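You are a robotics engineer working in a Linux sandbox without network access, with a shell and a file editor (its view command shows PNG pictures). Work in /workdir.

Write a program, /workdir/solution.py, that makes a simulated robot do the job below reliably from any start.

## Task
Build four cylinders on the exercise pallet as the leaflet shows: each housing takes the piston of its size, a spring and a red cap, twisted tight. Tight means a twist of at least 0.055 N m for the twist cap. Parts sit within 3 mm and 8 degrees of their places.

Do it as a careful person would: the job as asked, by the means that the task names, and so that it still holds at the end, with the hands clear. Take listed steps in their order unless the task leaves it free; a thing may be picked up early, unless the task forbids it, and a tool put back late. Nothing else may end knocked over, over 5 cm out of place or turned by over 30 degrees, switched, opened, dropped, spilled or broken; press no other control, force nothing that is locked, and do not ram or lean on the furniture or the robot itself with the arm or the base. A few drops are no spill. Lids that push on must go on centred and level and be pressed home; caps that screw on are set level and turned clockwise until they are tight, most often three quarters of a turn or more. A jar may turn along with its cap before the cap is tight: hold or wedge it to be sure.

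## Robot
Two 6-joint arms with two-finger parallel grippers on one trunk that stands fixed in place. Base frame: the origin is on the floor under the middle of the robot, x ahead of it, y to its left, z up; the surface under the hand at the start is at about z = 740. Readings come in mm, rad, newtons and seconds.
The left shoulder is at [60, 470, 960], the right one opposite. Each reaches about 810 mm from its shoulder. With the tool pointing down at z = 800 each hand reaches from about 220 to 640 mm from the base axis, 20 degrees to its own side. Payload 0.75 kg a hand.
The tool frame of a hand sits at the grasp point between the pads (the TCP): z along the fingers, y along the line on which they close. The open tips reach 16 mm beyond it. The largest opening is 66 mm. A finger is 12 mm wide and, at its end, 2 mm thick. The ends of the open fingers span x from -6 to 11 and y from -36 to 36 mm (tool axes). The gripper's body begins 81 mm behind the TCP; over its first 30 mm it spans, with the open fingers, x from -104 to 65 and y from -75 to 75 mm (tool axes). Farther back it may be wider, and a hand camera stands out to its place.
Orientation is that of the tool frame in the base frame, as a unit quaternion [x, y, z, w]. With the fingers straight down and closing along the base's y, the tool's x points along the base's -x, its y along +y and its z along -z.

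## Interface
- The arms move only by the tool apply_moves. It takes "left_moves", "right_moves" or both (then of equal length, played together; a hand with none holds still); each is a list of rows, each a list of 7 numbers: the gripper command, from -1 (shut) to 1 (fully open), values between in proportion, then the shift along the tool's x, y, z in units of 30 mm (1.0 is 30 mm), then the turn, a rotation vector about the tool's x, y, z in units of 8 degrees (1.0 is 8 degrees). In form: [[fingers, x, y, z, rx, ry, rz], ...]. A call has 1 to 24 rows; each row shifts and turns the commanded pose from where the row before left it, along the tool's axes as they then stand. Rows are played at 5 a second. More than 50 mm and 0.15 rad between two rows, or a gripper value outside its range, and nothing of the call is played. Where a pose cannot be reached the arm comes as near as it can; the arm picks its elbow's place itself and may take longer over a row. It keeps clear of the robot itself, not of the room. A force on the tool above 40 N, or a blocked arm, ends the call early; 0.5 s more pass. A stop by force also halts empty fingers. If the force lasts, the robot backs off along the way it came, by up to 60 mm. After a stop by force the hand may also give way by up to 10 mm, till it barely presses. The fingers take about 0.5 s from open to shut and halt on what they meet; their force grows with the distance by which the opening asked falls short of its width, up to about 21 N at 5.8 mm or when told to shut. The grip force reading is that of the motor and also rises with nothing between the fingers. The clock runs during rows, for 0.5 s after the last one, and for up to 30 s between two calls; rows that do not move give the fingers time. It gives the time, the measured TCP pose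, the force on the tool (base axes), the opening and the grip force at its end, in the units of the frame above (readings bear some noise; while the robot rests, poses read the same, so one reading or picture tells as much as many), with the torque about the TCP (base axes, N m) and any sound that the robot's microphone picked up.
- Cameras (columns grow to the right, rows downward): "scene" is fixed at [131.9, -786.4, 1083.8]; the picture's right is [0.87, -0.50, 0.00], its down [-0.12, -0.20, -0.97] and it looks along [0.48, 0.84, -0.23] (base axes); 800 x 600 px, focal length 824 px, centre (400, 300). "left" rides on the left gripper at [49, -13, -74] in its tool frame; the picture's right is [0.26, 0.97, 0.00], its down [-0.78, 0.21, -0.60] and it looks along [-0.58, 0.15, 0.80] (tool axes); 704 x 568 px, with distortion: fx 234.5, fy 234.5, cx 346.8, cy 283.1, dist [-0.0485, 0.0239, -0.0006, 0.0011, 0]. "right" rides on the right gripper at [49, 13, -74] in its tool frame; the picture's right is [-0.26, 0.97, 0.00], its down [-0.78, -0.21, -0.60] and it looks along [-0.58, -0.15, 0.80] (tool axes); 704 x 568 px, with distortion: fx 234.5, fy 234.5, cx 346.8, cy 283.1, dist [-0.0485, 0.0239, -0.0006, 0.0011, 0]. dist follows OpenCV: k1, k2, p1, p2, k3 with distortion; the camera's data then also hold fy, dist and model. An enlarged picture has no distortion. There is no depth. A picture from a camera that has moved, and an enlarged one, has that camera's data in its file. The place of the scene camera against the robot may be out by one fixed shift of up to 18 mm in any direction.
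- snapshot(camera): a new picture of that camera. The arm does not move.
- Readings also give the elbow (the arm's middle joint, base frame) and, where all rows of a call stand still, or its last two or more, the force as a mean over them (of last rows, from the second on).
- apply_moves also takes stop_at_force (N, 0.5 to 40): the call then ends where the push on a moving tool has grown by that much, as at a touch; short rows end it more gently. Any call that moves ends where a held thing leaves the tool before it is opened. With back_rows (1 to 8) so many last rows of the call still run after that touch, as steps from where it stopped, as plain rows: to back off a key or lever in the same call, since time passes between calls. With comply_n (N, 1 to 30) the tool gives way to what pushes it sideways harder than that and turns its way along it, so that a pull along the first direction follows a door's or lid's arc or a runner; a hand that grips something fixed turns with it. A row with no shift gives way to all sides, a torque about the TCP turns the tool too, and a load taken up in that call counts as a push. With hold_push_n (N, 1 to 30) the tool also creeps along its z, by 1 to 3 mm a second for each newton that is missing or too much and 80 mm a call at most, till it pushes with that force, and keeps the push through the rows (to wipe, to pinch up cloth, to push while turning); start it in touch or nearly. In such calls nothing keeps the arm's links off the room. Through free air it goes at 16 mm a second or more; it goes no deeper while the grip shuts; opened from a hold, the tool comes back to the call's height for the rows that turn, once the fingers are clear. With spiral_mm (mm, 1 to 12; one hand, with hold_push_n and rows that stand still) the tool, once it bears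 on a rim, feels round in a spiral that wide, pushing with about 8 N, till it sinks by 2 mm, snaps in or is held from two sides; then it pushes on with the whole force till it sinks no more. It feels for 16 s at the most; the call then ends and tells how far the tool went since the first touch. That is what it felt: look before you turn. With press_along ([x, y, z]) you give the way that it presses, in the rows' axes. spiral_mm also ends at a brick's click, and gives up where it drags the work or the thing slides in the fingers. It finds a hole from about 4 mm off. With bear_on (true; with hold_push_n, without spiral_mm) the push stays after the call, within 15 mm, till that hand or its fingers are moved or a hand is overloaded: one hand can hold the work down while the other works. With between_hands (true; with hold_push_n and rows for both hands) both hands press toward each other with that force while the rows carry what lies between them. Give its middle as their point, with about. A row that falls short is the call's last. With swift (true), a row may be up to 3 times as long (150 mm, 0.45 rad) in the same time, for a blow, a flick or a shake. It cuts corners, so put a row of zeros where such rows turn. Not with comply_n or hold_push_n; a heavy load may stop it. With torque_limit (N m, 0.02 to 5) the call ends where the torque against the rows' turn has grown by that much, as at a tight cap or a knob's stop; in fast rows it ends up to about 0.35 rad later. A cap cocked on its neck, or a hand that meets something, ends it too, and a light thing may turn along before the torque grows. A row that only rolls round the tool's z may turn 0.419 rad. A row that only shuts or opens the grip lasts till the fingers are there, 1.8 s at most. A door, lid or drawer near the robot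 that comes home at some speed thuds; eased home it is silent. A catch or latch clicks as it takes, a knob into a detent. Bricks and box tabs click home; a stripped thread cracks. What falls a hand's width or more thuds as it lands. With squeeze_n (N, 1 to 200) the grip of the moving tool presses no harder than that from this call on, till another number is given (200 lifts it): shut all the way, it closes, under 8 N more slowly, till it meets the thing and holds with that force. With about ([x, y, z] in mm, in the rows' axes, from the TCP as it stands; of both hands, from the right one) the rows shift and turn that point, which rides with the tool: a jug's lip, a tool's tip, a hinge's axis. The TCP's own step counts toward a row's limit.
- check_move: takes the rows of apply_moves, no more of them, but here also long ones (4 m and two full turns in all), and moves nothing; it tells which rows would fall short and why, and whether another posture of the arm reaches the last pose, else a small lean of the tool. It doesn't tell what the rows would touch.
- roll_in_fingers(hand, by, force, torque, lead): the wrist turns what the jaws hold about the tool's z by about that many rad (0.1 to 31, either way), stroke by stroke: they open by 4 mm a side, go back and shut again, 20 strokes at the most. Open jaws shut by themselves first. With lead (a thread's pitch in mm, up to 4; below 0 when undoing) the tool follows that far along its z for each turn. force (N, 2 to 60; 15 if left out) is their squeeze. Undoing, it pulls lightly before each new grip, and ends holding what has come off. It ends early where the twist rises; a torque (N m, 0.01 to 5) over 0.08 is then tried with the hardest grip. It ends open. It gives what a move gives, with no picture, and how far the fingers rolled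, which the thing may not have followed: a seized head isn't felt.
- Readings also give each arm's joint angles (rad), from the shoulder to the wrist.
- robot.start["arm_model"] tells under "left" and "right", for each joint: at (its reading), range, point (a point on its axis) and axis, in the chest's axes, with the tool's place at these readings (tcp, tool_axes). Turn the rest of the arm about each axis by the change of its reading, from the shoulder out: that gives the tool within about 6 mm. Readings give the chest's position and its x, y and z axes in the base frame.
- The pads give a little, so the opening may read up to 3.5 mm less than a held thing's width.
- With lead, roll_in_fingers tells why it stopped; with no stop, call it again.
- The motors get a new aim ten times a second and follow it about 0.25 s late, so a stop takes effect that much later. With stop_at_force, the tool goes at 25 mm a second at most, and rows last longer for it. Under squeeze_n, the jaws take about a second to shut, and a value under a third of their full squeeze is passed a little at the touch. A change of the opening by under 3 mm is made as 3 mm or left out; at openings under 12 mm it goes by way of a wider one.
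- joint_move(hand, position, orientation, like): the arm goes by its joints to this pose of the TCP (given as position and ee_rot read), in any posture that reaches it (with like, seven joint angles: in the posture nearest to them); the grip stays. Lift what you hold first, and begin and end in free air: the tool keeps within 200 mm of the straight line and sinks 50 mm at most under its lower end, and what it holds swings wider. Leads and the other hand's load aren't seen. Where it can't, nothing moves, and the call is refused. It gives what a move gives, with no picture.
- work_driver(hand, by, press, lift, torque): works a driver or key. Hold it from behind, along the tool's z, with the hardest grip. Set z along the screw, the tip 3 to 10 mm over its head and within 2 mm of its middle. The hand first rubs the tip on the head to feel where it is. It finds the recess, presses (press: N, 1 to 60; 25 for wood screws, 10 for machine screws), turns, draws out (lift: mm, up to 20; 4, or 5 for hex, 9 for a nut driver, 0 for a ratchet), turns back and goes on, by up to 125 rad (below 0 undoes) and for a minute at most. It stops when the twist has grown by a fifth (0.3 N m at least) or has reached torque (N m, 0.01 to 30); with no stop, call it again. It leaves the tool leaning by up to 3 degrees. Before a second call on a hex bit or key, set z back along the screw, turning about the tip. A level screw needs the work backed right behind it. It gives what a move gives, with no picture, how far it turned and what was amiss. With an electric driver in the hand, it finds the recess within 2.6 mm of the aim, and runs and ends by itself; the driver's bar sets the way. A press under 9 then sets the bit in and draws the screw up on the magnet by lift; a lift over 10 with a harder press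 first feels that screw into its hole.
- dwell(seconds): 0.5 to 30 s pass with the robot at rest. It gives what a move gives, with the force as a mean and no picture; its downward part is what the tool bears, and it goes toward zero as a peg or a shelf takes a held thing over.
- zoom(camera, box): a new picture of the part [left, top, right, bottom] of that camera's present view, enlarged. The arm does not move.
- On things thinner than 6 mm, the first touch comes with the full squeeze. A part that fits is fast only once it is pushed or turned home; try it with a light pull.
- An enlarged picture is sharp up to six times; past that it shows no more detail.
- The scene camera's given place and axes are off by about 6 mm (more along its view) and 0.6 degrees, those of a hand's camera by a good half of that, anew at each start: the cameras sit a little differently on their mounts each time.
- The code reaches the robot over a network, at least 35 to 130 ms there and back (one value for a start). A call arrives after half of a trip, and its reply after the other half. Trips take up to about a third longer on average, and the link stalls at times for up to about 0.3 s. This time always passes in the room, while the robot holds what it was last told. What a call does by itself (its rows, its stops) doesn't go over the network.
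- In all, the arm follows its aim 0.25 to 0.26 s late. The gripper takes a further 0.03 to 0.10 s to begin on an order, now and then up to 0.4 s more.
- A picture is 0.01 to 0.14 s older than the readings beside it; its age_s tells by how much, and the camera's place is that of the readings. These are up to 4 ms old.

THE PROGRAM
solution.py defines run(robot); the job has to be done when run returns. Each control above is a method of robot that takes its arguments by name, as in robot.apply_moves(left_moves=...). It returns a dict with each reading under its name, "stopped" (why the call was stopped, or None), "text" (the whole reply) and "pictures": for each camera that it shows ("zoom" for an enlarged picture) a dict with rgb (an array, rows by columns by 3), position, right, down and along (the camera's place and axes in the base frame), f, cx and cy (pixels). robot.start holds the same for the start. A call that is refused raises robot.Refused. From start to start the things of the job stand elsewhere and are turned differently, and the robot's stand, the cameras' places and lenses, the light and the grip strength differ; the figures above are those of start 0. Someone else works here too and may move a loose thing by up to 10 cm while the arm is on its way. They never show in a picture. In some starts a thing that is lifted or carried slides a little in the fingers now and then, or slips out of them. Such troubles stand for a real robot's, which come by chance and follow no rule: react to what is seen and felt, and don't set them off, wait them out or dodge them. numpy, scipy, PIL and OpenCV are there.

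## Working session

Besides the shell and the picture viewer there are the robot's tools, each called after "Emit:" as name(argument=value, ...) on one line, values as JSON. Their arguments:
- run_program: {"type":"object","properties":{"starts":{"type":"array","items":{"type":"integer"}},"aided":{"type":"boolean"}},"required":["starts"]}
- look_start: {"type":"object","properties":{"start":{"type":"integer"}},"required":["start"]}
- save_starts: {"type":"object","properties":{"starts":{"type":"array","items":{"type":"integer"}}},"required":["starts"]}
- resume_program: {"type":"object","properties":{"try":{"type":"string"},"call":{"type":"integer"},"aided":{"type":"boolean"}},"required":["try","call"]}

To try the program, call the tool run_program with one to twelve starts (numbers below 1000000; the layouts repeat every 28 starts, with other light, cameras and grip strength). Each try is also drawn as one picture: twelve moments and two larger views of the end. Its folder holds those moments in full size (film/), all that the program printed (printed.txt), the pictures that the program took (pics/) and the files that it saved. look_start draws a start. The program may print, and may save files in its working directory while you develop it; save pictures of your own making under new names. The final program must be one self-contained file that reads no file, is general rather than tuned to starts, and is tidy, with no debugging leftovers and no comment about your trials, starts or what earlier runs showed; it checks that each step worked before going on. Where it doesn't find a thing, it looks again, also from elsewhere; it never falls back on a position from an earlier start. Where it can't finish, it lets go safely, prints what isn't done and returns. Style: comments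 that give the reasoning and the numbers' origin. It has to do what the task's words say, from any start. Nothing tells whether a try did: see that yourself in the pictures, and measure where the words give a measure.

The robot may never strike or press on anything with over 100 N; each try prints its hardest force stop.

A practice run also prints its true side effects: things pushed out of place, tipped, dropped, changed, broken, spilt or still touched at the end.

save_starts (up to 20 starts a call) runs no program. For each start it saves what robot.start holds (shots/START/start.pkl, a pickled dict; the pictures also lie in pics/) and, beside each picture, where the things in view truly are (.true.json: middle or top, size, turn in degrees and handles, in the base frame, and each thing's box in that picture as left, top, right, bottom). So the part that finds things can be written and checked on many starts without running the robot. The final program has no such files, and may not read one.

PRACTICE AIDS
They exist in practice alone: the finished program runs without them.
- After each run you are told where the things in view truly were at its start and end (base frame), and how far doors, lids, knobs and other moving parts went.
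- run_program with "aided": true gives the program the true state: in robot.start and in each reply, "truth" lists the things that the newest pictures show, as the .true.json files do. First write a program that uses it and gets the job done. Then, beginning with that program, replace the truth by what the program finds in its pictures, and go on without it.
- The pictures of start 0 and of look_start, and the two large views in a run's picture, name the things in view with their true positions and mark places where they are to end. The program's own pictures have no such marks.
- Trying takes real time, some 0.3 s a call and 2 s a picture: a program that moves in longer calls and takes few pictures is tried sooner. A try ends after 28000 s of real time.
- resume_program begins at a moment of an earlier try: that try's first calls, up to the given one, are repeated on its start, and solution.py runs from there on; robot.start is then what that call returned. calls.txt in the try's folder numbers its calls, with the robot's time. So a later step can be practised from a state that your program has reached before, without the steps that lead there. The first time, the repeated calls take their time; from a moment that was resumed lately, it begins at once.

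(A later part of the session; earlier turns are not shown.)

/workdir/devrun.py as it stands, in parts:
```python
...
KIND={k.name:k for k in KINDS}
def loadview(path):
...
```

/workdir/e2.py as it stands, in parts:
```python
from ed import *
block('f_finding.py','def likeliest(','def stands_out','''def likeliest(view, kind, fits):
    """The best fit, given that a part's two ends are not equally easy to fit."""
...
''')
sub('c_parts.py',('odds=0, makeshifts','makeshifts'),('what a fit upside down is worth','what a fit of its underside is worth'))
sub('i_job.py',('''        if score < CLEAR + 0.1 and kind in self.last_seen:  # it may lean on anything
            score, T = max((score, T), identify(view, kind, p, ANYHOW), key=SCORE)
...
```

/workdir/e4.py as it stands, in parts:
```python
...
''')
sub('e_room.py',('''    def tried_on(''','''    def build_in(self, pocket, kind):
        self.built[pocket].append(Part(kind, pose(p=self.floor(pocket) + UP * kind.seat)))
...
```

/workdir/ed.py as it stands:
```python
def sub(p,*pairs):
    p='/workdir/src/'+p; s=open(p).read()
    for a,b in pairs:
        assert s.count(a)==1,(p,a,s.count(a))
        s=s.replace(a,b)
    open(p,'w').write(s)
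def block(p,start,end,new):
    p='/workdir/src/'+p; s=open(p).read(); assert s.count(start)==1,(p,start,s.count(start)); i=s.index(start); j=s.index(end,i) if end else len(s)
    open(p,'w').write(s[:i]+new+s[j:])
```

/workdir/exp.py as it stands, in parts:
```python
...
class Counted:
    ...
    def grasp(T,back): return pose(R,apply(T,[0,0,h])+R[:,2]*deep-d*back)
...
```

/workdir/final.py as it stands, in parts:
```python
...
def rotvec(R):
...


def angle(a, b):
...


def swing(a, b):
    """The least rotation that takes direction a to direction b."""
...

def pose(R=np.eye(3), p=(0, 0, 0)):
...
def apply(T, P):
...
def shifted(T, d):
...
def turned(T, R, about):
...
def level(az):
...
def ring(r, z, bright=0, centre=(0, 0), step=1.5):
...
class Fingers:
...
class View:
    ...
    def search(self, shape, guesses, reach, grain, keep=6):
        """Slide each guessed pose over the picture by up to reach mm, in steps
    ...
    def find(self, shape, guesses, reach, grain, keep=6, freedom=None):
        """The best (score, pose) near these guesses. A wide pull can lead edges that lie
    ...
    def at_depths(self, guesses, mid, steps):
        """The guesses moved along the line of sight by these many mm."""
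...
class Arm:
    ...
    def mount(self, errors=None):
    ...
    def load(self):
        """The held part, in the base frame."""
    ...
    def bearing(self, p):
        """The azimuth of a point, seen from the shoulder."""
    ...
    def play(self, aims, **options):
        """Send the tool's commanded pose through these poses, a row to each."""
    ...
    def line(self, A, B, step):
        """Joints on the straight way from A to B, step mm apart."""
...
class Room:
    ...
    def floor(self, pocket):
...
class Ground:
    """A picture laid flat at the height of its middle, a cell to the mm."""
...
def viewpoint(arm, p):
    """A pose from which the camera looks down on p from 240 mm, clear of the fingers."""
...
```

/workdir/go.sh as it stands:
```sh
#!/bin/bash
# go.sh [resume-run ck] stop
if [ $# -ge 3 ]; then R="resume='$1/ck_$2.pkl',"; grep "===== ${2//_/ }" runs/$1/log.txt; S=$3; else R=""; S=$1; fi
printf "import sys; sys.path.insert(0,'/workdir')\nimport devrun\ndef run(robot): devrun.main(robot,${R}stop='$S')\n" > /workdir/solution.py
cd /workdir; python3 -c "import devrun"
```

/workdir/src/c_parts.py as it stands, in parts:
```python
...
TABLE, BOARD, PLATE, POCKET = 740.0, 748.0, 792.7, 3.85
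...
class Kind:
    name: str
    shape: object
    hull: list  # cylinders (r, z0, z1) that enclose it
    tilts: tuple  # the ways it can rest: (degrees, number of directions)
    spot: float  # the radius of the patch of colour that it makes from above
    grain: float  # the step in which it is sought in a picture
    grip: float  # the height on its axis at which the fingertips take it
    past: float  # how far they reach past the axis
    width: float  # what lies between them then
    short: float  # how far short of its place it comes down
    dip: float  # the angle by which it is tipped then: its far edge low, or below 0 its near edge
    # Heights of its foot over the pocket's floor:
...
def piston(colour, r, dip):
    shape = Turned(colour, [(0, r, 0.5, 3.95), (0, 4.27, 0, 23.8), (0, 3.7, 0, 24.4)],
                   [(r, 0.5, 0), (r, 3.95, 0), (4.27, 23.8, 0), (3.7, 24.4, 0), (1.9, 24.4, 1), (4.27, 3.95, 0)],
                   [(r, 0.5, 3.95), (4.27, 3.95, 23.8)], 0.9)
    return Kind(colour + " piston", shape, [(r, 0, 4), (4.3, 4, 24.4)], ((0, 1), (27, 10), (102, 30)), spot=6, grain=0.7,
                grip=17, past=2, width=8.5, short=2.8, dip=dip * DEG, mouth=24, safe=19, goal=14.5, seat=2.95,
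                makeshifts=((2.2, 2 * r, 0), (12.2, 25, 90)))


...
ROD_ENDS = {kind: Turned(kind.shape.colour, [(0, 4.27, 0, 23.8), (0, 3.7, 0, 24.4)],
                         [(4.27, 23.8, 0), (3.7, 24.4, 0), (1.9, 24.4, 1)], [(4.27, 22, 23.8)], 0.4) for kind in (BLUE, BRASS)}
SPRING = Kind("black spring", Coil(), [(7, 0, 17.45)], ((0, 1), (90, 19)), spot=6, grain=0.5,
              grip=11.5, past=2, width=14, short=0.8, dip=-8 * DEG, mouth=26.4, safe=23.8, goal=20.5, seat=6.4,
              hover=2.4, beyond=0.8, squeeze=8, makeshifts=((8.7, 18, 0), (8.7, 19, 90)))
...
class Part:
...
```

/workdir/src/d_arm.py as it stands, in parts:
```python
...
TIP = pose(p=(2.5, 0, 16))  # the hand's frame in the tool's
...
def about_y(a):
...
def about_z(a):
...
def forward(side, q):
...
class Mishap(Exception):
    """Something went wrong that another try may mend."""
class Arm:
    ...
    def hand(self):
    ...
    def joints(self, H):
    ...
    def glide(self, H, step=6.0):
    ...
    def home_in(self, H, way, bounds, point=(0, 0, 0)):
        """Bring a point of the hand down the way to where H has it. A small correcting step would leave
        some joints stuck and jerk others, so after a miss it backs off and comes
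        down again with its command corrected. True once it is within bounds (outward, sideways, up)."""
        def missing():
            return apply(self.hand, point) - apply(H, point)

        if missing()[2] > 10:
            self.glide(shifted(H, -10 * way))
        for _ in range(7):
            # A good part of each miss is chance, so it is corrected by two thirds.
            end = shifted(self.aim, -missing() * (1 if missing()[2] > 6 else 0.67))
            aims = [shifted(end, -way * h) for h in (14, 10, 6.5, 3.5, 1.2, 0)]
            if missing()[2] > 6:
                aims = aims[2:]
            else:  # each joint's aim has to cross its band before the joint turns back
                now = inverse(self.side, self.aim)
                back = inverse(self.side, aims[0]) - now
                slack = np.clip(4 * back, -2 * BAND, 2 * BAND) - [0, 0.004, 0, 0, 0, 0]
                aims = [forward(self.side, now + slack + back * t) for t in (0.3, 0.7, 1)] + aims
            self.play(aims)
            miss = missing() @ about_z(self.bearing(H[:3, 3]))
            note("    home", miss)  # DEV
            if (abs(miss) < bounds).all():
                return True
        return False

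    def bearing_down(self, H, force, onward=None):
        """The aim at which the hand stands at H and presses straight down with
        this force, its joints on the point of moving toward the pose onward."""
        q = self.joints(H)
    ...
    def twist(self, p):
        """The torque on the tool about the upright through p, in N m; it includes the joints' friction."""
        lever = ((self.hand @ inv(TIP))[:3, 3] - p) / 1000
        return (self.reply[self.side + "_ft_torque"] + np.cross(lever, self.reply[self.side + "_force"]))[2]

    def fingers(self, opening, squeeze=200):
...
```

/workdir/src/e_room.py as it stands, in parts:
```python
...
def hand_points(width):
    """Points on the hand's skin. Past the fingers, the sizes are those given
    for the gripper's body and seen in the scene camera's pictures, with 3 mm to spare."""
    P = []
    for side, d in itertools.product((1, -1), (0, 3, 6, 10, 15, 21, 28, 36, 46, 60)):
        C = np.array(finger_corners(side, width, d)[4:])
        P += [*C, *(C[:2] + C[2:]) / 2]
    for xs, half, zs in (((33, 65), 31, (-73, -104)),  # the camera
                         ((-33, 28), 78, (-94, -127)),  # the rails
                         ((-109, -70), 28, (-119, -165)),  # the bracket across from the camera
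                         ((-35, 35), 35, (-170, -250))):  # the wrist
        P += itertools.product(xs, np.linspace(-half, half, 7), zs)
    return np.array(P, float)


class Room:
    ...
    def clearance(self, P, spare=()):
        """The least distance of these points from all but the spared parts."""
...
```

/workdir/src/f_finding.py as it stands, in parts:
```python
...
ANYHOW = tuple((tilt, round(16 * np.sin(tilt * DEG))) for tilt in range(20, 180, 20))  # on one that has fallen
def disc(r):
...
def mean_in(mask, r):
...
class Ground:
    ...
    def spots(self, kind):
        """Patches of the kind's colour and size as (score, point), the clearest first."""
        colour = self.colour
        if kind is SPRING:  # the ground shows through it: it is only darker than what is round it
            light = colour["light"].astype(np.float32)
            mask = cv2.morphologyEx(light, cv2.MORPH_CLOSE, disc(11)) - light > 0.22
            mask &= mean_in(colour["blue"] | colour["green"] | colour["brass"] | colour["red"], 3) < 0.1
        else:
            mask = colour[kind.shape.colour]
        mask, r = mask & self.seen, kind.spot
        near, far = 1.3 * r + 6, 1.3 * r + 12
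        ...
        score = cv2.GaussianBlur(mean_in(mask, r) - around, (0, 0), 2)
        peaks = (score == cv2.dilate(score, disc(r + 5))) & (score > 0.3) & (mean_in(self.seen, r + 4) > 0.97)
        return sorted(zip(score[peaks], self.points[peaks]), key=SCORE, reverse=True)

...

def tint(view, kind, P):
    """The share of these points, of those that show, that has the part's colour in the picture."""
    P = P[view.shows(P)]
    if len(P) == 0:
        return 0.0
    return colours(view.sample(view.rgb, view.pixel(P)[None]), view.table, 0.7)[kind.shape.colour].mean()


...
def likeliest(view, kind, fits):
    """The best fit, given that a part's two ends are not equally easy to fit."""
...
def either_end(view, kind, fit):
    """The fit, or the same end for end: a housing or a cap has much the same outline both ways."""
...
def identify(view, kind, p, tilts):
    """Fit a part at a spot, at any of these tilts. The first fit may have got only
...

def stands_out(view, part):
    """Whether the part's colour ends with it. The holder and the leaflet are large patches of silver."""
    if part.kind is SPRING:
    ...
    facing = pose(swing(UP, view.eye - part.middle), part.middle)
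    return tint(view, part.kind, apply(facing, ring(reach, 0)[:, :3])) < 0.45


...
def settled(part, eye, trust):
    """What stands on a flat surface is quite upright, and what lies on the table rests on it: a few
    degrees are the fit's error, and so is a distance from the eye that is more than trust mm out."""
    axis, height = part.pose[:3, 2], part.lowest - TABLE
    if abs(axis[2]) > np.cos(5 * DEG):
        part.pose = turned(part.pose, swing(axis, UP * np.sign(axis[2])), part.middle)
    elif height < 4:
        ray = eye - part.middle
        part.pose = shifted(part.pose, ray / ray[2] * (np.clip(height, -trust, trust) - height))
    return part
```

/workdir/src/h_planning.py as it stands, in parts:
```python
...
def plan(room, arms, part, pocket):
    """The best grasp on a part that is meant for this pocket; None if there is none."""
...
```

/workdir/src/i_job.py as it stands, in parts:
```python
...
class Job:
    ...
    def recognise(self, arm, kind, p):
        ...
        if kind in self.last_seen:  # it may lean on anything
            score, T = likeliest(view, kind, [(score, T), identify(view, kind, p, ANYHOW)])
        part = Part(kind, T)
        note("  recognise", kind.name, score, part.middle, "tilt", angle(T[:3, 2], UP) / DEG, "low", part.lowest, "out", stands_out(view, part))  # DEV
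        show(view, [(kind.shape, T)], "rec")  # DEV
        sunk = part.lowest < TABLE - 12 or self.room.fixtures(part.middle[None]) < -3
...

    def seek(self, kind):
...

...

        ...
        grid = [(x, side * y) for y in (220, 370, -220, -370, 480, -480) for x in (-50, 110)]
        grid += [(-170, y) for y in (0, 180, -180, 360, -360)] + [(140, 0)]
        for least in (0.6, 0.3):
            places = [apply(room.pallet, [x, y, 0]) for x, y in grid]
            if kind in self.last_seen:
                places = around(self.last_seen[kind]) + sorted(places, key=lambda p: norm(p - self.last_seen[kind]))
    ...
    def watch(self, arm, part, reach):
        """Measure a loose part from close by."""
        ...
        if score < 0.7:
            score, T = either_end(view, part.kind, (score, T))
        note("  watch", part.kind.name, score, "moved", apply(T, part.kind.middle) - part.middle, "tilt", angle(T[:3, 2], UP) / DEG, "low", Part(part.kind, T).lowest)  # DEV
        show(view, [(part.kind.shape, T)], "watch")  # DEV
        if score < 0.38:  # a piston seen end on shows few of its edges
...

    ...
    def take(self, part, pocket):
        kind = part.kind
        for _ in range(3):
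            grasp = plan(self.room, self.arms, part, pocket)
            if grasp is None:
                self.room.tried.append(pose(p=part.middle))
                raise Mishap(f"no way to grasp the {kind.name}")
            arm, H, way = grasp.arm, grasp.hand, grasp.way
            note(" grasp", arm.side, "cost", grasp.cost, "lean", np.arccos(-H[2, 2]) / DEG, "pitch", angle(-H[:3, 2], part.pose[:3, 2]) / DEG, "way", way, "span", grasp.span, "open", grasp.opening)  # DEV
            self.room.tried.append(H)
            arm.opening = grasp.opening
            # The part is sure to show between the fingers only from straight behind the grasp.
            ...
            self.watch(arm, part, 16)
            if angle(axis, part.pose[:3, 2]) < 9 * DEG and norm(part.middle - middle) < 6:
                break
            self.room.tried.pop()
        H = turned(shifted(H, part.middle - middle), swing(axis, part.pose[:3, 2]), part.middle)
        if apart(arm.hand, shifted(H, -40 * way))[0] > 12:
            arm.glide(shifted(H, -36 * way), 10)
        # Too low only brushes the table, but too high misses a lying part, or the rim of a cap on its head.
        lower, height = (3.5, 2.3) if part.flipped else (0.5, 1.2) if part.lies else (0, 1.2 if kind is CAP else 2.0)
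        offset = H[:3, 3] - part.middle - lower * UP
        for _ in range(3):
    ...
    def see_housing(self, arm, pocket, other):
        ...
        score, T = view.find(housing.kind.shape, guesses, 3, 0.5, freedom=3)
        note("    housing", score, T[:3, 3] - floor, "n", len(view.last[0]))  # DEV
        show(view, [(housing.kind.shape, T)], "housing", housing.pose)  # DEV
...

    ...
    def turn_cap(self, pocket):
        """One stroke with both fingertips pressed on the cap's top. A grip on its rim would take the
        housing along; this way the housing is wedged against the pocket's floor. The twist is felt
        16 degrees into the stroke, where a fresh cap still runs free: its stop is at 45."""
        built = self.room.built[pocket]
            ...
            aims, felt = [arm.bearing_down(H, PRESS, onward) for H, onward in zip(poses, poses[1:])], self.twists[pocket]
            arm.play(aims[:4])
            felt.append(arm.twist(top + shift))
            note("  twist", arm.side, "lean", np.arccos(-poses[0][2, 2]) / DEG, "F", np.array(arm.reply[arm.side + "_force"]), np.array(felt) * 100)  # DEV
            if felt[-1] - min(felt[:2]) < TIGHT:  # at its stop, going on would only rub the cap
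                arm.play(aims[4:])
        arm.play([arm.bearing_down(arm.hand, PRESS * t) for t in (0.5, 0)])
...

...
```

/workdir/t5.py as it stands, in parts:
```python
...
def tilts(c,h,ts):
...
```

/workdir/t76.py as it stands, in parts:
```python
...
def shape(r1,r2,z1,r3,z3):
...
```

```bash
cd /workdir && python3 - <<'E'
from ed import *
sub('i_job.py',
('''"n", len(view.last[0]))  # DEV''','''"n", len(getattr(view, "last", [[]])[0]))  # DEV'''),
('''            score, T = likeliest(view, kind, [(score, T), identify(view, kind, p, ANYHOW)])
        part = Part(kind, T)
''','''            score, T = likeliest(view, kind, [(score, T), identify(view, kind, p, ANYHOW)])
        score, T = unsunk(view, kind, (score, T), T)
        part = Part(kind, T)
'''),
('''            score, T = either_end(view, part.kind, (score, T))
''','''            score, T = either_end(view, part.kind, (score, T))
        score, T = unsunk(view, part.kind, (score, T), part.pose)
'''),
('''            if angle(axis, part.pose[:3, 2]) < 9 * DEG and norm(part.middle - middle) < 6:
                break
            self.room.tried.pop()
        H = turned(shifted(H, part.middle - middle), swing(axis, part.pose[:3, 2]), part.middle)
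''','''            H = turned(shifted(H, part.middle - middle), swing(axis, part.pose[:3, 2]), part.middle)
            if (angle(axis, part.pose[:3, 2]) < 9 * DEG and norm(part.middle - middle) < 6
                    and self.room.clearance(apply(H, hand_points(grasp.opening)), [part]) > 0):
                break
            self.room.tried.pop()
'''),
('''        for _ in range(3):
            arm.home_in(pose(H[:3, :3], part.middle + offset), way, (2.0, 2.0, height))
            self.watch(arm, part, 5)
            miss = arm.hand[:3, 3] - part.middle - offset
            if norm(miss[:2]) < 2.8 and abs(miss[2]) < height + 0.5:
                break
        else:
            raise Mishap(f"the hand did not get to the {kind.name}")
''','''        for tries_left in (2, 1, 0):
            arrived = arm.home_in(pose(H[:3, :3], part.middle + offset), way, (2.0, 2.0, height))
            self.watch(arm, part, 5)
            miss = arm.hand[:3, 3] - part.middle - offset
            if norm(miss[:2]) < 2.8 and abs(miss[2]) < height + 0.5:
                break
            if not (arrived and tries_left):
                raise Mishap(f"the hand did not get to the {kind.name}")
'''),
('''        for least in (0.6, 0.3):
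            places = [apply(room.pallet, [x, y, 0]) for x, y in grid]
''','''        for least, aside in ((0.6, [0, 0, 0]), (0.3, [45, 65, 0])):  # the second time, the fingers hide other places
            places = [apply(room.pallet, np.add([x, y, 0], aside)) for x, y in grid]
'''),
)
sub('d_arm.py',
('''            self.glide(shifted(H, -10 * way))
        for _ in range(7):
''','''            self.glide(shifted(H, -10 * way))
        lags = []
        for _ in range(7):
'''),
('''            if (abs(miss) < bounds).all():
                return True
        return False
''','''            if (abs(miss) < bounds).all():
                return True
            lags.append(self.lag)
            if lags[-1] > lags[0] + 6:  # it is resting on something
                break
        return False
'''),
('''        """The torque on the tool about the upright through p, in N m; it includes the joints' friction."""
        lever = ((self.hand @ inv(TIP))[:3, 3] - p) / 1000
        return (self.reply[self.side + "_ft_torque"] + np.cross(lever, self.reply[self.side + "_force"]))[2]
''','''        """The torque on the tool about the upright through p, in N m, with the joints' friction. Force and torque are
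        reckoned for an arm without errors, so it is the work that they do as that arm's joints make a small such turn."""
        A, B = (forward(self.side, self.joints(turned(self.hand, about_z(a), p))) for a in (-0.005, 0.005))
        step = np.r_[(B - A)[:3, 3] / 1000, rotvec(B[:3, :3] @ A[:3, :3].T)]
        return np.r_[self.reply[self.side + "_force"], self.reply[self.side + "_ft_torque"]] @ step / 0.01
'''))
sub('c_parts.py',
('''    return Kind(colour + " piston", shape, [(r, 0, 4), (4.3, 4, 24.4)], ((0, 1), (27, 10), (102, 30)), spot=6, grain=0.7,''',
'''    lying = 90 + np.arctan((r - 4.27) / 19.85) / DEG  # on the rim of its disc and the end of its rod
    return Kind(colour + " piston", shape, [(r, 0, 4), (4.3, 4, 24.4)], ((0, 1), (27, 10), (lying, 30)), spot=6, grain=0.7,'''),
('''    tilts: tuple  # the ways it can rest: (degrees, number of directions)''','''    tilts: tuple  # the ways it can rest: (degrees, number of directions), the last one on its side'''))
sub('f_finding.py',
('''        peaks = (score == cv2.dilate(score, disc(r + 5))) & (score > 0.3) & (mean_in(self.seen, r + 4) > 0.97)
''','''        whole = mean_in(self.seen, r + 4) > (0.97 if kind is SPRING else 0.65)  # the fingers' edges are dark too
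        peaks = (score == cv2.dilate(score, disc(r + 5))) & (score > 0.3) & whole
'''),
('''def tint(view, kind, P):''','''def tint(view, kind, P, strictness=0.7):'''),
('''view.table, 0.7)[kind.shape.colour].mean()''','''view.table, strictness)[kind.shape.colour].mean()'''),
('''ring(reach, 0)[:, :3])) < 0.45''','''ring(reach, 0)[:, :3]), 1) < 0.3'''),
('''def stands_out(view, part):''','''def laid(part):
    """The part's pose, tipped about its middle as it lies on a flat surface, with its y level."""
    R = about_z(np.arctan2(part.pose[1, 2], part.pose[0, 2])) @ about_y(part.kind.tilts[-1][0] * DEG)
    return pose(R, part.middle - R @ part.kind.middle)


def unsunk(view, kind, fit, before):
    """The fit, unless it has a piston sunk into the table: the shiny rod may mirror the leaflet and be
    missed. The piston is then laid on the table, headed as in the pose before, and fitted without tipping."""
    part = Part(kind, fit[1])
    if kind not in ROD_ENDS or part.lowest > TABLE - 3 or max(before[2, 2], part.pose[2, 2]) > 0.5:
        return fit
    part = settled(Part(kind, laid(Part(kind, before))), view.eye, 0)
    return view.find(kind.shape, view.at_depths([part.pose], kind.middle, (-2, 0, 2)), 8, kind.grain, freedom=4)


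def stands_out(view, part):'''),
('''    """What stands on a flat surface is quite upright, and what lies on the table rests on it: a few
    degrees are the fit's error, and so is a distance from the eye that is more than trust mm out."""
    axis, height = part.pose[:3, 2], part.lowest - TABLE
    if abs(axis[2]) > np.cos(5 * DEG):
        part.pose = turned(part.pose, swing(axis, UP * np.sign(axis[2])), part.middle)
    elif height < 4:
        ray = eye - part.middle
''','''    """What stands on a flat surface is quite upright, and what lies on the table rests on it: a few
    degrees are the fit's error, and so is a distance from the eye that is more than trust mm out."""
    axis, flat = part.pose[:3, 2], laid(part)[:3, 2]
    if abs(axis[2]) > np.cos(5 * DEG):
        part.pose = turned(part.pose, swing(axis, UP * np.sign(axis[2])), part.middle)
    elif part.lowest < TABLE + 4:
        if angle(axis, flat) < 8 * DEG:
            part.pose = turned(part.pose, swing(axis, flat), part.middle)
        ray, height = eye - part.middle, part.lowest - TABLE
'''))
block('e_room.py','''    for xs, half, zs in (((33''','''    return np.array(P, float)''','''    for xs, half, zs in (((33, 65), 31, (-73, -104)),  # the camera
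                         ((-33, 28), 78, (-94, -127)),  # the rails
                         ((-109, -70), 28, (-119, -165)),  # the bracket across from the camera
                         ((-35, 35), 35, (-170, -250))):  # the wrist
        sides = [np.linspace(a, b, abs(b - a) // 20 + 2) for a, b in (xs, (-half, half), zs)]
        P += [(x, y, z) for x, y, z in itertools.product(*sides) if x in xs or abs(y) == half or z == zs[0]]
''')
E
cat dv.py | head -20; cat > t91.py <<'E'
from dv import *
import re
print(len(hand_points(36)))
# refit of sunk lying pistons
for d in sorted(glob.glob('runs/06[0246]_*')+glob.glob('runs/05[0-9]_*')):
    if not os.path.exists(d+'/log.txt'): continue
    prior=None
    for l in open(d+'/log.txt'):
        m=re.match(r'#(\d+) +(recognise|watch) (\w+ piston) ([\d.]+) ',l)
        if not m or float(m.group(4))<0.45: continue
        f=d+'/x%04d_%s.npz'%(int(m.group(1)),'rec' if m.group(2)=='recognise' else 'watch')
        if not os.path.exists(f): continue
        low=float(re.search(r'low ([\d.]+)',l).group(1)) if 'low' in l else 750
        tilt=float(re.search(r'tilt ([\d.]+)',l).group(1))
        if tilt<60: continue
        v,items,_=loadview(f); k=KIND[m.group(3)]; T=items[0][1]
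        if m.group(2)=='recognise': prior=T
        if low<737:
            s,S=unsunk(v,k,(0,T),prior); p=Part(k,S)
            print(d[5:8],d[-3:],m.group(1),m.group(2)[:3],k.name[:5],m.group(4),'tilt',int(tilt),'low',int(low),'->',round(s,2),p.middle,'low',round(p.lowest,1),'head',int(np.arctan2(S[1,2],S[0,2])/DEG),'prior',int(np.arctan2(prior[1,2],prior[0,2])/DEG))
            T=S
        prior=settled(Part(k,T),v.eye,0).pose
E
python3 t91.py
```

```text
from devrun import *
from montage import montage
def overlay(v,S,T,size=560,mask=False,label=''):
    s,T2=v.refine(S,T,(2,)); P,uv,n,miss,w=v.last
    c=(uv.min(0)+uv.max(0))/2; h=max(np.ptp(uv,axis=0).max()*.62,50); k=size/(2*h)
    M=np.array([[k,0,size/2-k*c[0]],[0,k,size/2-k*c[1]]])
    rgb=(255*(v.rgb/255.)**.7).astype(np.uint8)
    if mask and S.colour: rgb=np.where(v.beside(S.colour)[...,None]>0,rgb,rgb//2+np.array([0,50,60],np.uint8))
    im=cv2.warpAffine(rgb[:,:,::-1].copy(),M,(size,size),flags=cv2.INTER_CUBIC)
    for u,ww in zip(uv,w): cv2.circle(im,tuple(np.round(M@[*u,1]).astype(int)),2,(0,int(255*ww),int(255*(1-ww))),-1)
    cv2.putText(im,'%s %.2f n%d'%(label,s,len(w)),(5,18),0,.55,(255,255,255),2)
    return im
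399
050 197 231 rec blue  0.87 tilt 158 low 724 -> 0.23 [465.5 440.8 745.7] low 738.4 head -3 prior -4
050 197 234 rec blue  0.89 tilt 144 low 727 -> 0.28 [465.4 441.  745.9] low 738.5 head -3 prior -3
050 197 242 rec blue  0.86 tilt 162 low 725 -> 0.24 [465.8 438.6 746. ] low 738.7 head -18 prior -13
050 202 236 rec brass 0.66 tilt 109 low 736 -> 0.6 [341.6  55.7 748.2] low 741.8 head 75 prior 72
050 202 342 rec blue  0.87 tilt 160 low 726 -> 0.27 [465.8 438.4 745.5] low 738.1 head -13 prior -11
050 202 352 rec blue  0.87 tilt 160 low 725 -> 0.26 [466.2 438.4 744.8] low 737.4 head -15 prior -11
050 202 360 rec blue  0.87 tilt 160 low 725 -> 0.26 [465.1 438.9 746.2] low 738.8 head -13 prior -11
050 208 181 wat brass 0.57 tilt 110 low 736 -> 0.49 [673.7 159.3 747.6] low 741.2 head -10 prior -9
050 208 184 wat brass 0.60 tilt 118 low 734 -> 0.53 [673.6 158.9 747.6] low 741.2 head -10 prior -10
050 215 46 rec blue  0.79 tilt 102 low 735 -> 0.73 [647.  134.5 745.5] low 738.1 head -90 prior -91
050 219 254 rec brass 0.71 tilt 95 low 731 -> 0.68 [670.8 126.1 744.4] low 738.1 head -114 prior -116
050 219 258 rec brass 0.72 tilt 96 low 733 -> 0.69 [671.2 126.1 744.6] low 738.2 head -114 prior -116
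050 219 262 rec brass 0.72 tilt 95 low 731 -> 0.69 [670.8 126.2 744.1] low 737.7 head -114 prior -116
050 219 266 rec brass 0.72 tilt 96 low 731 -> 0.69 [671.3 126.  743.8] low 737.5 head -114 prior -116
050 219 270 rec brass 0.72 tilt 95 low 731 -> 0.69 [670.8 125.9 744.3] low 737.9 head -114 prior -116
050 219 275 rec brass 0.72 tilt 96 low 732 -> 0.7 [671.  125.7 744.8] low 738.5 head -114 prior -116
050 219 279 rec brass 0.71 tilt 96 low 731 -> 0.68 [670.8 126.  744.5] low 738.1 head -114 prior -116
050 219 283 rec brass 0.71 tilt 95 low 731 -> 0.69 [670.7 126.3 744.5] low 738.1 head -114 prior -117
050 219 287 rec brass 0.72 tilt 96 low 731 -> 0.69 [670.7 126.1 744.4] low 738.0 head -114 prior -116
050 219 291 rec brass 0.71 tilt 95 low 731 -> 0.69 [670.5 125.9 744.8] low 738.4 head -114 prior -116
050 219 295 rec brass 0.71 tilt 95 low 731 -> 0.7 [670.7 126.5 744.1] low 737.7 head -114 prior -116
050 219 299 rec brass 0.74 tilt 95 low 731 -> 0.7 [670.7 125.9 744.4] low 738.0 head -114 prior -116
050 219 303 rec brass 0.73 tilt 95 low 731 -> 0.69 [670.8 126.3 744.2] low 737.8 head -114 prior -116
050 219 307 rec brass 0.72 tilt 95 low 731 -> 0.69 [670.8 126.  744.3] low 738.0 head -114 prior -116
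050 219 311 rec brass 0.72 tilt 96 low 731 -> 0.68 [670.8 126.  744.3] low 737.9 head -114 prior -116
050 219 315 rec brass 0.73 tilt 96 low 731 -> 0.69 [671.2 126.1 744.3] low 738.0 head -114 prior -116
050 219 319 rec brass 0.72 tilt 96 low 731 -> 0.69 [670.9 126.1 744.4] low 738.0 head -114 prior -116
050 219 323 rec brass 0.72 tilt 97 low 733 -> 0.69 [670.7 126.1 744.5] low 738.2 head -114 prior -116
050 219 327 rec brass 0.72 tilt 96 low 731 -> 0.68 [670.7 126.2 744.2] low 737.9 head -114 prior -116
050 219 331 rec brass 0.71 tilt 97 low 733 -> 0.69 [670.9 125.8 744.8] low 738.4 head -114 prior -116
051 230 215 rec brass 0.67 tilt 108 low 736 -> 0.63 [455.6 213.2 744. ] low 737.6 head -179 prior -178
051 231 49 rec blue  0.67 tilt 100 low 731 -> 0.65 [436.9 390.4 746.1] low 738.7 head -176 prior -176
051 231 170 wat brass 0.49 tilt 106 low 734 -> 0.51 [691.7 288.6 746.5] low 740.1 head 12 prior 12
051 231 174 wat brass 0.57 tilt 115 low 732 -> 0.53 [691.4 288.8 746.3] low 740.0 head 12 prior 12
051 231 177 wat brass 0.57 tilt 126 low 728 -> 0.54 [691.7 288.7 746.4] low 740.1 head 12 prior 12
051 236 150 wat brass 0.46 tilt 110 low 732 -> 0.54 [674.5 159.4 748.2] low 741.8 head -10 prior -9
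051 236 152 wat brass 0.60 tilt 132 low 730 -> 0.42 [677.3 159.4 745.2] low 738.8 head -11 prior -10
051 236 160 wat brass 0.52 tilt 115 low 733 -> 0.45 [678.8 159.8 744.5] low 738.2 head -9 prior -10
051 236 162 wat brass 0.64 tilt 132 low 730 -> 0.42 [678.2 159.7 744.9] low 738.6 head -9 prior -9
051 236 169 wat brass 0.54 tilt 116 low 732 -> 0.45 [678.8 159.8 744.4] low 738.1 head -9 prior -10
051 236 171 wat brass 0.72 tilt 124 low 734 -> 0.55 [674.5 159.7 748.2] low 741.8 head -8 prior -9
051 236 174 wat brass 0.66 tilt 129 low 731 -> 0.46 [676.7 160.1 746.2] low 739.8 head -7 prior -8
051 236 176 wat brass 0.67 tilt 128 low 731 -> 0.49 [676.8 160.1 746.2] low 739.8 head -7 prior -7
051 236 202 rec brass 0.69 tilt 94 low 729 -> 0.69 [331.9  31.6 745.1] low 738.7 head -139 prior -141
051 236 211 rec brass 0.69 tilt 94 low 730 -> 0.68 [332.2  31.3 745.1] low 738.7 head -139 prior -141
051 240 51 rec brass 0.72 tilt 98 low 735 -> 0.66 [687.8 438.2 744.1] low 737.7 head 0 prior 0
051 240 165 rec brass 0.73 tilt 98 low 735 -> 0.69 [686.4 438.4 743.2] low 736.8 head 0 prior 0
051 240 174 rec brass 0.72 tilt 98 low 736 -> 0.69 [687.4 438.3 744. ] low 737.6 head 1 prior 1
051 240 176 wat brass 0.56 tilt 98 low 736 -> 0.55 [686.6 437.4 744. ] low 737.7 head 1 prior 1
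051 243 45 rec blue  0.79 tilt 102 low 735 -> 0.72 [647.3 133.3 745.8] low 738.4 head -91 prior -91
054 254 70 rec blue  0.80 tilt 102 low 736 -> 0.68 [589.  128.4 746.8] low 739.4 head -90 prior -91
054 264 157 wat brass 0.53 tilt 111 low 733 -> 0.52 [674.5 160.1 747.4] low 741.1 head -9 prior -10
054 264 159 wat brass 0.62 tilt 123 low 732 -> 0.53 [674.6 160.  747.7] low 741.3 head -10 prior -9
054 264 162 wat brass 0.68 tilt 129 low 731 -> 0.52 [674.5 160.  747.8] low 741.4 head -10 prior -10
054 274 228 rec blue  0.80 tilt 102 low 736 -> 0.76 [707.4 188.9 746.4] low 739.0 head 3 prior 4
060 282 75 rec blue  0.79 tilt 102 low 736 -> 0.69 [588.6 128.6 746.5] low 739.1 head -90 prior -91
060 287 244 rec brass 0.69 tilt 97 low 736 -> 0.69 [335.3  22.7 746.6] low 740.3 head -149 prior -150
060 287 257 rec brass 0.71 tilt 97 low 735 -> 0.69 [335.7  22.2 745.9] low 739.6 head -149 prior -150
062 292 153 wat brass 0.55 tilt 113 low 735 -> 0.52 [674.9 159.  747.2] low 740.8 head -10 prior -9
062 292 155 wat brass 0.64 tilt 121 low 733 -> 0.54 [674.6 159.4 747.4] low 741.1 head -10 prior -10
062 292 157 wat brass 0.63 tilt 127 low 731 -> 0.44 [676.4 159.  745.8] low 739.4 head -10 prior -10
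062 292 195 rec brass 0.69 tilt 95 low 732 -> 0.67 [333.5  28.5 745.1] low 738.8 head -142 prior -143
062 294 252 rec blue  0.76 tilt 102 low 736 -> 0.76 [355.6  24.2 745. ] low 737.6 head -77 prior -77
062 295 74 rec blue  0.64 tilt 103 low 735 -> 0.63 [435.9 434.9 745.5] low 738.2 head -178 prior -179
062 295 245 rec blue  0.70 tilt 116 low 735 -> 0.61 [435.5 434.9 746.5] low 739.2 head -179 prior -178
062 295 287 rec blue  0.81 tilt 102 low 736 -> 0.74 [339.1  37.6 745.6] low 738.2 head -73 prior -73
062 295 355 rec blue  0.79 tilt 105 low 736 -> 0.8 [532.9 482.  744.2] low 736.8 head 23 prior 23
062 295 403 rec blue  0.78 tilt 105 low 736 -> 0.78 [528.2 480.5 743.6] low 736.2 head 24 prior 24
062 296 49 rec brass 0.72 tilt 98 low 736 -> 0.71 [687.  438.9 744.5] low 738.1 head 0 prior 0
062 299 45 rec blue  0.77 tilt 103 low 735 -> 0.69 [646.7 133.9 744.8] low 737.5 head -90 prior -91
062 299 320 rec blue  0.76 tilt 101 low 736 -> 0.7 [348.3  21.1 745.3] low 737.9 head -79 prior -80
062 303 158 wat brass 0.52 tilt 108 low 734 -> 0.5 [649.2 129.7 746. ] low 739.6 head -87 prior -83
062 303 163 wat brass 0.59 tilt 109 low 735 -> 0.55 [655.1 129.2 745.3] low 738.9 head -58 prior -56
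064 320 147 wat brass 0.52 tilt 114 low 733 -> 0.46 [678.  159.2 744.4] low 738.0 head -9 prior -9
064 320 149 wat brass 0.68 tilt 129 low 731 -> 0.49 [673.7 159.7 748.1] low 741.7 head -9 prior -9
064 320 156 wat brass 0.51 tilt 109 low 731 -> 0.48 [676.3 158.8 745.7] low 739.3 head -11 prior -9
064 320 158 wat brass 0.71 tilt 124 low 733 -> 0.54 [673.5 159.1 747.8] low 741.4 head -9 prior -11
064 320 165 wat brass 0.51 tilt 110 low 734 -> 0.47 [676.8 158.9 745.6] low 739.3 head -11 prior -9
064 320 167 wat brass 0.72 tilt 123 low 733 -> 0.5 [676.7 158.5 745.2] low 738.9 head -12 prior -11
064 320 174 wat brass 0.49 tilt 118 low 733 -> 0.44 [677.8 158.8 744.2] low 737.9 head -10 prior -10
064 320 176 wat brass 0.73 tilt 128 low 732 -> 0.5 [676.5 158.8 745.4] low 739.0 head -11 prior -10
064 320 184 wat brass 0.57 tilt 112 low 733 -> 0.49 [676.3 158.7 745.7] low 739.3 head -11 prior -9
064 320 186 wat brass 0.70 tilt 125 low 732 -> 0.49 [676.6 158.9 745.1] low 738.7 head -12 prior -11
064 320 196 wat brass 0.60 tilt 110 low 736 -> 0.46 [675.6 159.3 746.1] low 739.8 head -8 prior -9
064 320 198 wat brass 0.68 tilt 125 low 732 -> 0.54 [673.9 159.3 747.6] low 741.2 head -9 prior -8
064 320 201 wat brass 0.73 tilt 123 low 733 -> 0.58 [673.8 159.1 747.6] low 741.2 head -10 prior -9
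064 320 229 rec brass 0.67 tilt 94 low 728 -> 0.66 [335.5  25.2 744.9] low 738.5 head -139 prior -140
064 323 74 rec blue  0.76 tilt 104 low 736 -> 0.75 [554.5 467.7 744.5] low 737.1 head 89 prior 88
064 323 75 rec blue  0.62 tilt 107 low 734 -> 0.6 [437.1 434.6 745.8] low 738.4 head -179 prior 179
064 323 220 rec blue  0.69 tilt 114 low 735 -> 0.59 [436.5 434.7 747.1] low 739.7 head -179 prior -178
064 323 295 rec blue  0.71 tilt 105 low 736 -> 0.71 [553.7 468.5 743.9] low 736.5 head 89 prior 89
064 323 304 wat blue  0.66 tilt 104 low 736 -> 0.63 [552.8 466.2 744.2] low 736.8 head 89 prior 89
064 324 173 wat brass 0.46 tilt 98 low 736 -> 0.42 [688.5 438.7 740.7] low 734.4 head 0 prior 0
064 327 45 rec blue  0.79 tilt 102 low 735 -> 0.78 [646.3 134.7 746. ] low 738.6 head -90 prior -91
066 348 152 wat brass 0.56 tilt 114 low 732 -> 0.5 [677.9 159.4 744. ] low 737.6 head -9 prior -9
066 348 154 wat brass 0.65 tilt 124 low 733 -> 0.53 [678.3 159.3 744. ] low 737.7 head -9 prior -9
066 348 161 wat brass 0.55 tilt 117 low 731 -> 0.53 [673.7 159.4 748.2] low 741.8 head -10 prior -10
066 348 163 wat brass 0.60 tilt 119 low 734 -> 0.51 [678.1 159.  744. ] low 737.6 head -9 prior -10
066 348 166 wat brass 0.74 tilt 113 low 736 -> 0.62 [673.5 159.5 747.5] low 741.1 head -10 prior -9
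066 348 210 rec brass 0.71 tilt 92 low 724 -> 0.65 [694.1 122.  743. ] low 736.6 head -111 prior -116
066 348 219 rec brass 0.69 tilt 95 low 728 -> 0.65 [694.7 121.4 743.4] low 737.0 head -110 prior -113
066 348 251 rec brass 0.68 tilt 95 low 728 -> 0.65 [694.8 121.4 743.4] low 737.0 head -111 prior -114
066 348 254 rec brass 0.70 tilt 94 low 727 -> 0.64 [694.7 121.4 744. ] low 737.6 head -110 prior -114
066 348 262 rec brass 0.70 tilt 94 low 728 -> 0.64 [694.4 121.4 744. ] low 737.6 head -110 prior -114
066 348 273 rec brass 0.68 tilt 94 low 727 -> 0.65 [694.9 121.4 743.2] low 736.8 head -111 prior -114
066 348 293 rec brass 0.71 tilt 91 low 725 -> 0.65 [694.7 121.2 743.9] low 737.6 head -111 prior -116
066 351 72 rec blue  0.69 tilt 103 low 735 -> 0.69 [437.2 434.6 745.7] low 738.3 head -178 prior -178
```

```bash
cd /workdir && cat > t92.py <<'E'
from dv import *
import h_planning,e_room
new=e_room.hand_points
@cache
def old(width):
    P=list(new(width)[:120])
    for xs, half, zs in (((33, 65), 31, (-73, -104)),((-33, 28), 78, (-94, -127)),((-109, -70), 28, (-119, -165)),((-35, 35), 35, (-170, -250))):
        P += itertools.product(xs, np.linspace(-half, half, 7), zs)
    return np.array(P,float)
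n=0;t=[0,0]
for d in sorted(glob.glob('runs/06[246]_*'))[int(sys.argv[1])::2]:
    for ck,kinds,pocket in (('1_far_left',(BRASS,BLUE),'far left'),('2_far_left',(SPRING,),'far left')):
        f=d[5:]+f'/ck_{ck}.pkl'
        if not os.path.exists('runs/'+f): continue
        job=load(f)
        for part in job.room.loose:
            if part.kind in kinds and part.lies:
                settled(part,part.middle+UP*200,0); r=[]
                for i,hp in enumerate((old,new)):
                    h_planning.hand_points=hp; t0=time.time()
                    g=plan(job.room,job.arms,part,pocket); t[i]+=time.time()-t0; r.append(round(g.cost,1) if g else None)
                n+=1
                if r[0]!=r[1] or r[1] is None: print(d[-3:],part.kind.name,part.middle,r)
print(n,t)
E
(timeout 550 python3 t92.py 0 > o0.txt 2>&1 &  timeout 550 python3 t92.py 1 > o1.txt 2>&1; wait; cat o0.txt o1.txt)
```

```text
12 [5.40647029876709, 6.760893821716309]
15 [8.648367881774902, 11.184459686279297]
```

```bash
cd /workdir && cat > t93.py <<'E'
from dv import *
ims=[]
for run in ('066_start344','066_start340'):
    job=load(run+'/ck_0_far_left.pkl'); room=job.room; print(room.pallet[:3,3])
    v0,_,_=loadview(sorted(glob.glob(f'runs/{run}/x*_scan.npz'))[0])
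    def cover(point,r,thr):
        point=np.array([*point[:2],OVERHEAD]); arm=job.arms[int(point[1]<room.pallet[1,3])]
        H=viewpoint(arm,point-room.pallet[:3,1]*max(0,110+apply(inv(room.pallet),point)[1]-WALL))
        M=np.zeros((900,1500),bool)
        if H is None: return M
        v0.camera=H@arm.mount(); v0.covers=[(Fingers(56),H)]
        g=Ground(v0,point,120); ok=mean_in(g.seen,r+4)>thr
        P=np.round(g.points[ok]).astype(int); P=P[(P[:,0]>=0)&(P[:,0]<900)&(abs(P[:,1])<750)]; M[P[:,0],P[:,1]+750]=True
        return M
    grid=[(x,y) for y in (220,370,-220,-370,480,-480) for x in (-50,110)]+[(-170,y) for y in (0,180,-180,360,-360)]+[(140,0)]
    row=[]
    for r,thr in ((18,.65),(6,.97)):
        im=np.zeros((900,1500,3),np.uint8)
        for k,aside in enumerate(([0,0,0],[45,65,0])):
            for x,y in grid: im[cover(apply(room.pallet,np.add([x,y,0],aside)),r,thr),k+1]=200
        for x in range(200,900,100): cv2.line(im,(0,x),(1500,x),(255,255,255),1)
        for y in range(50,1500,100): cv2.line(im,(y,0),(y,900),(255,255,255),1+2*(y==750))
        im=im[150:850][::-1,::-1]; row.append(cv2.resize(im,(750,350),interpolation=cv2.INTER_AREA))
    ims.append(np.hstack(row))
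cv2.imwrite('v/m.png',np.vstack(ims))
E
python3 t93.py
```

```text
[524.6  38.6 792.7]
[514.8  39.4 792.7]
```

View /workdir/v/m.png

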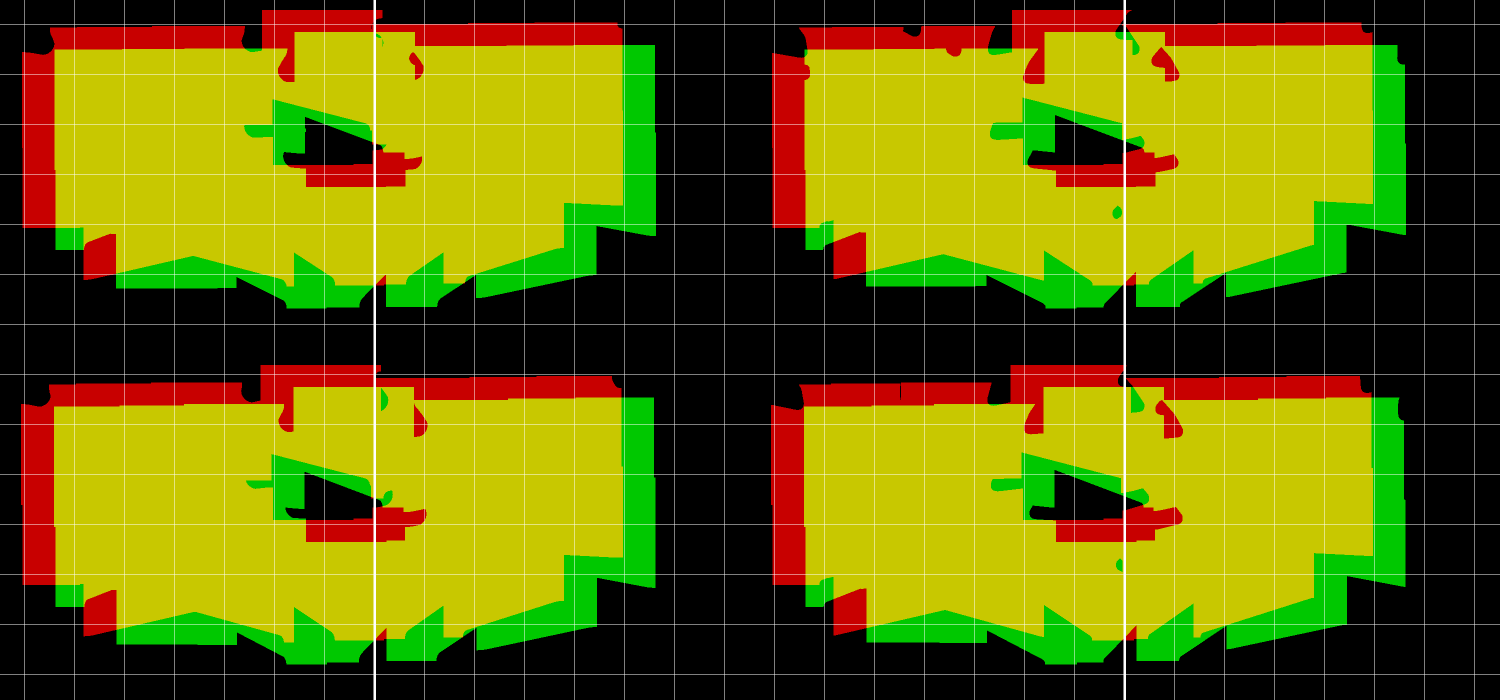

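```bash
cd /workdir && python3 - <<'E'
from ed import *
sub('i_job.py',
('''+ [(140, 0)]''','''+ [(140, 0), (0, 30)]'''),
('''this way the housing is wedged against the pocket's floor. The twist is felt
        16 degrees into the stroke, where a fresh cap still runs free: its stop is at 45."""''',
'''this way the housing is wedged against the pocket's floor. The twist is felt where
        shoulder and elbow turn back, as their large friction then adds nothing to it; but at most
        32 degrees into the stroke, where a fresh cap still runs free: its stop is at 45."""'''),
('''            arm.play(aims[:4])
''','''            rows = 4 + np.argmax([arm.joints(H)[2] for H in poses[3:9]])
            arm.play(aims[:rows])
'''),
('''"lean", np.arccos(-poses[0][2, 2]) / DEG, "F",''','''"lean", np.arccos(-poses[0][2, 2]) / DEG, "rows", rows, "daz", ((np.arctan2(arm.hand[1, 2], arm.hand[0, 2]) - arm.bearing(top)) / DEG), "F",'''),
('''                arm.play(aims[4:])''','''                arm.play(aims[rows:])'''))
E
./go.sh zzz; python3 -c "print([(s,s%28) for s in range(352,380)])"
```

```text
[(352, 16), (353, 17), (354, 18), (355, 19), (356, 20), (357, 21), (358, 22), (359, 23), (360, 24), (361, 25), (362, 26), (363, 27), (364, 0), (365, 1), (366, 2), (367, 3), (368, 4), (369, 5), (370, 6), (371, 7), (372, 8), (373, 9), (374, 10), (375, 11), (376, 12), (377, 13), (378, 14), (379, 15)]
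```

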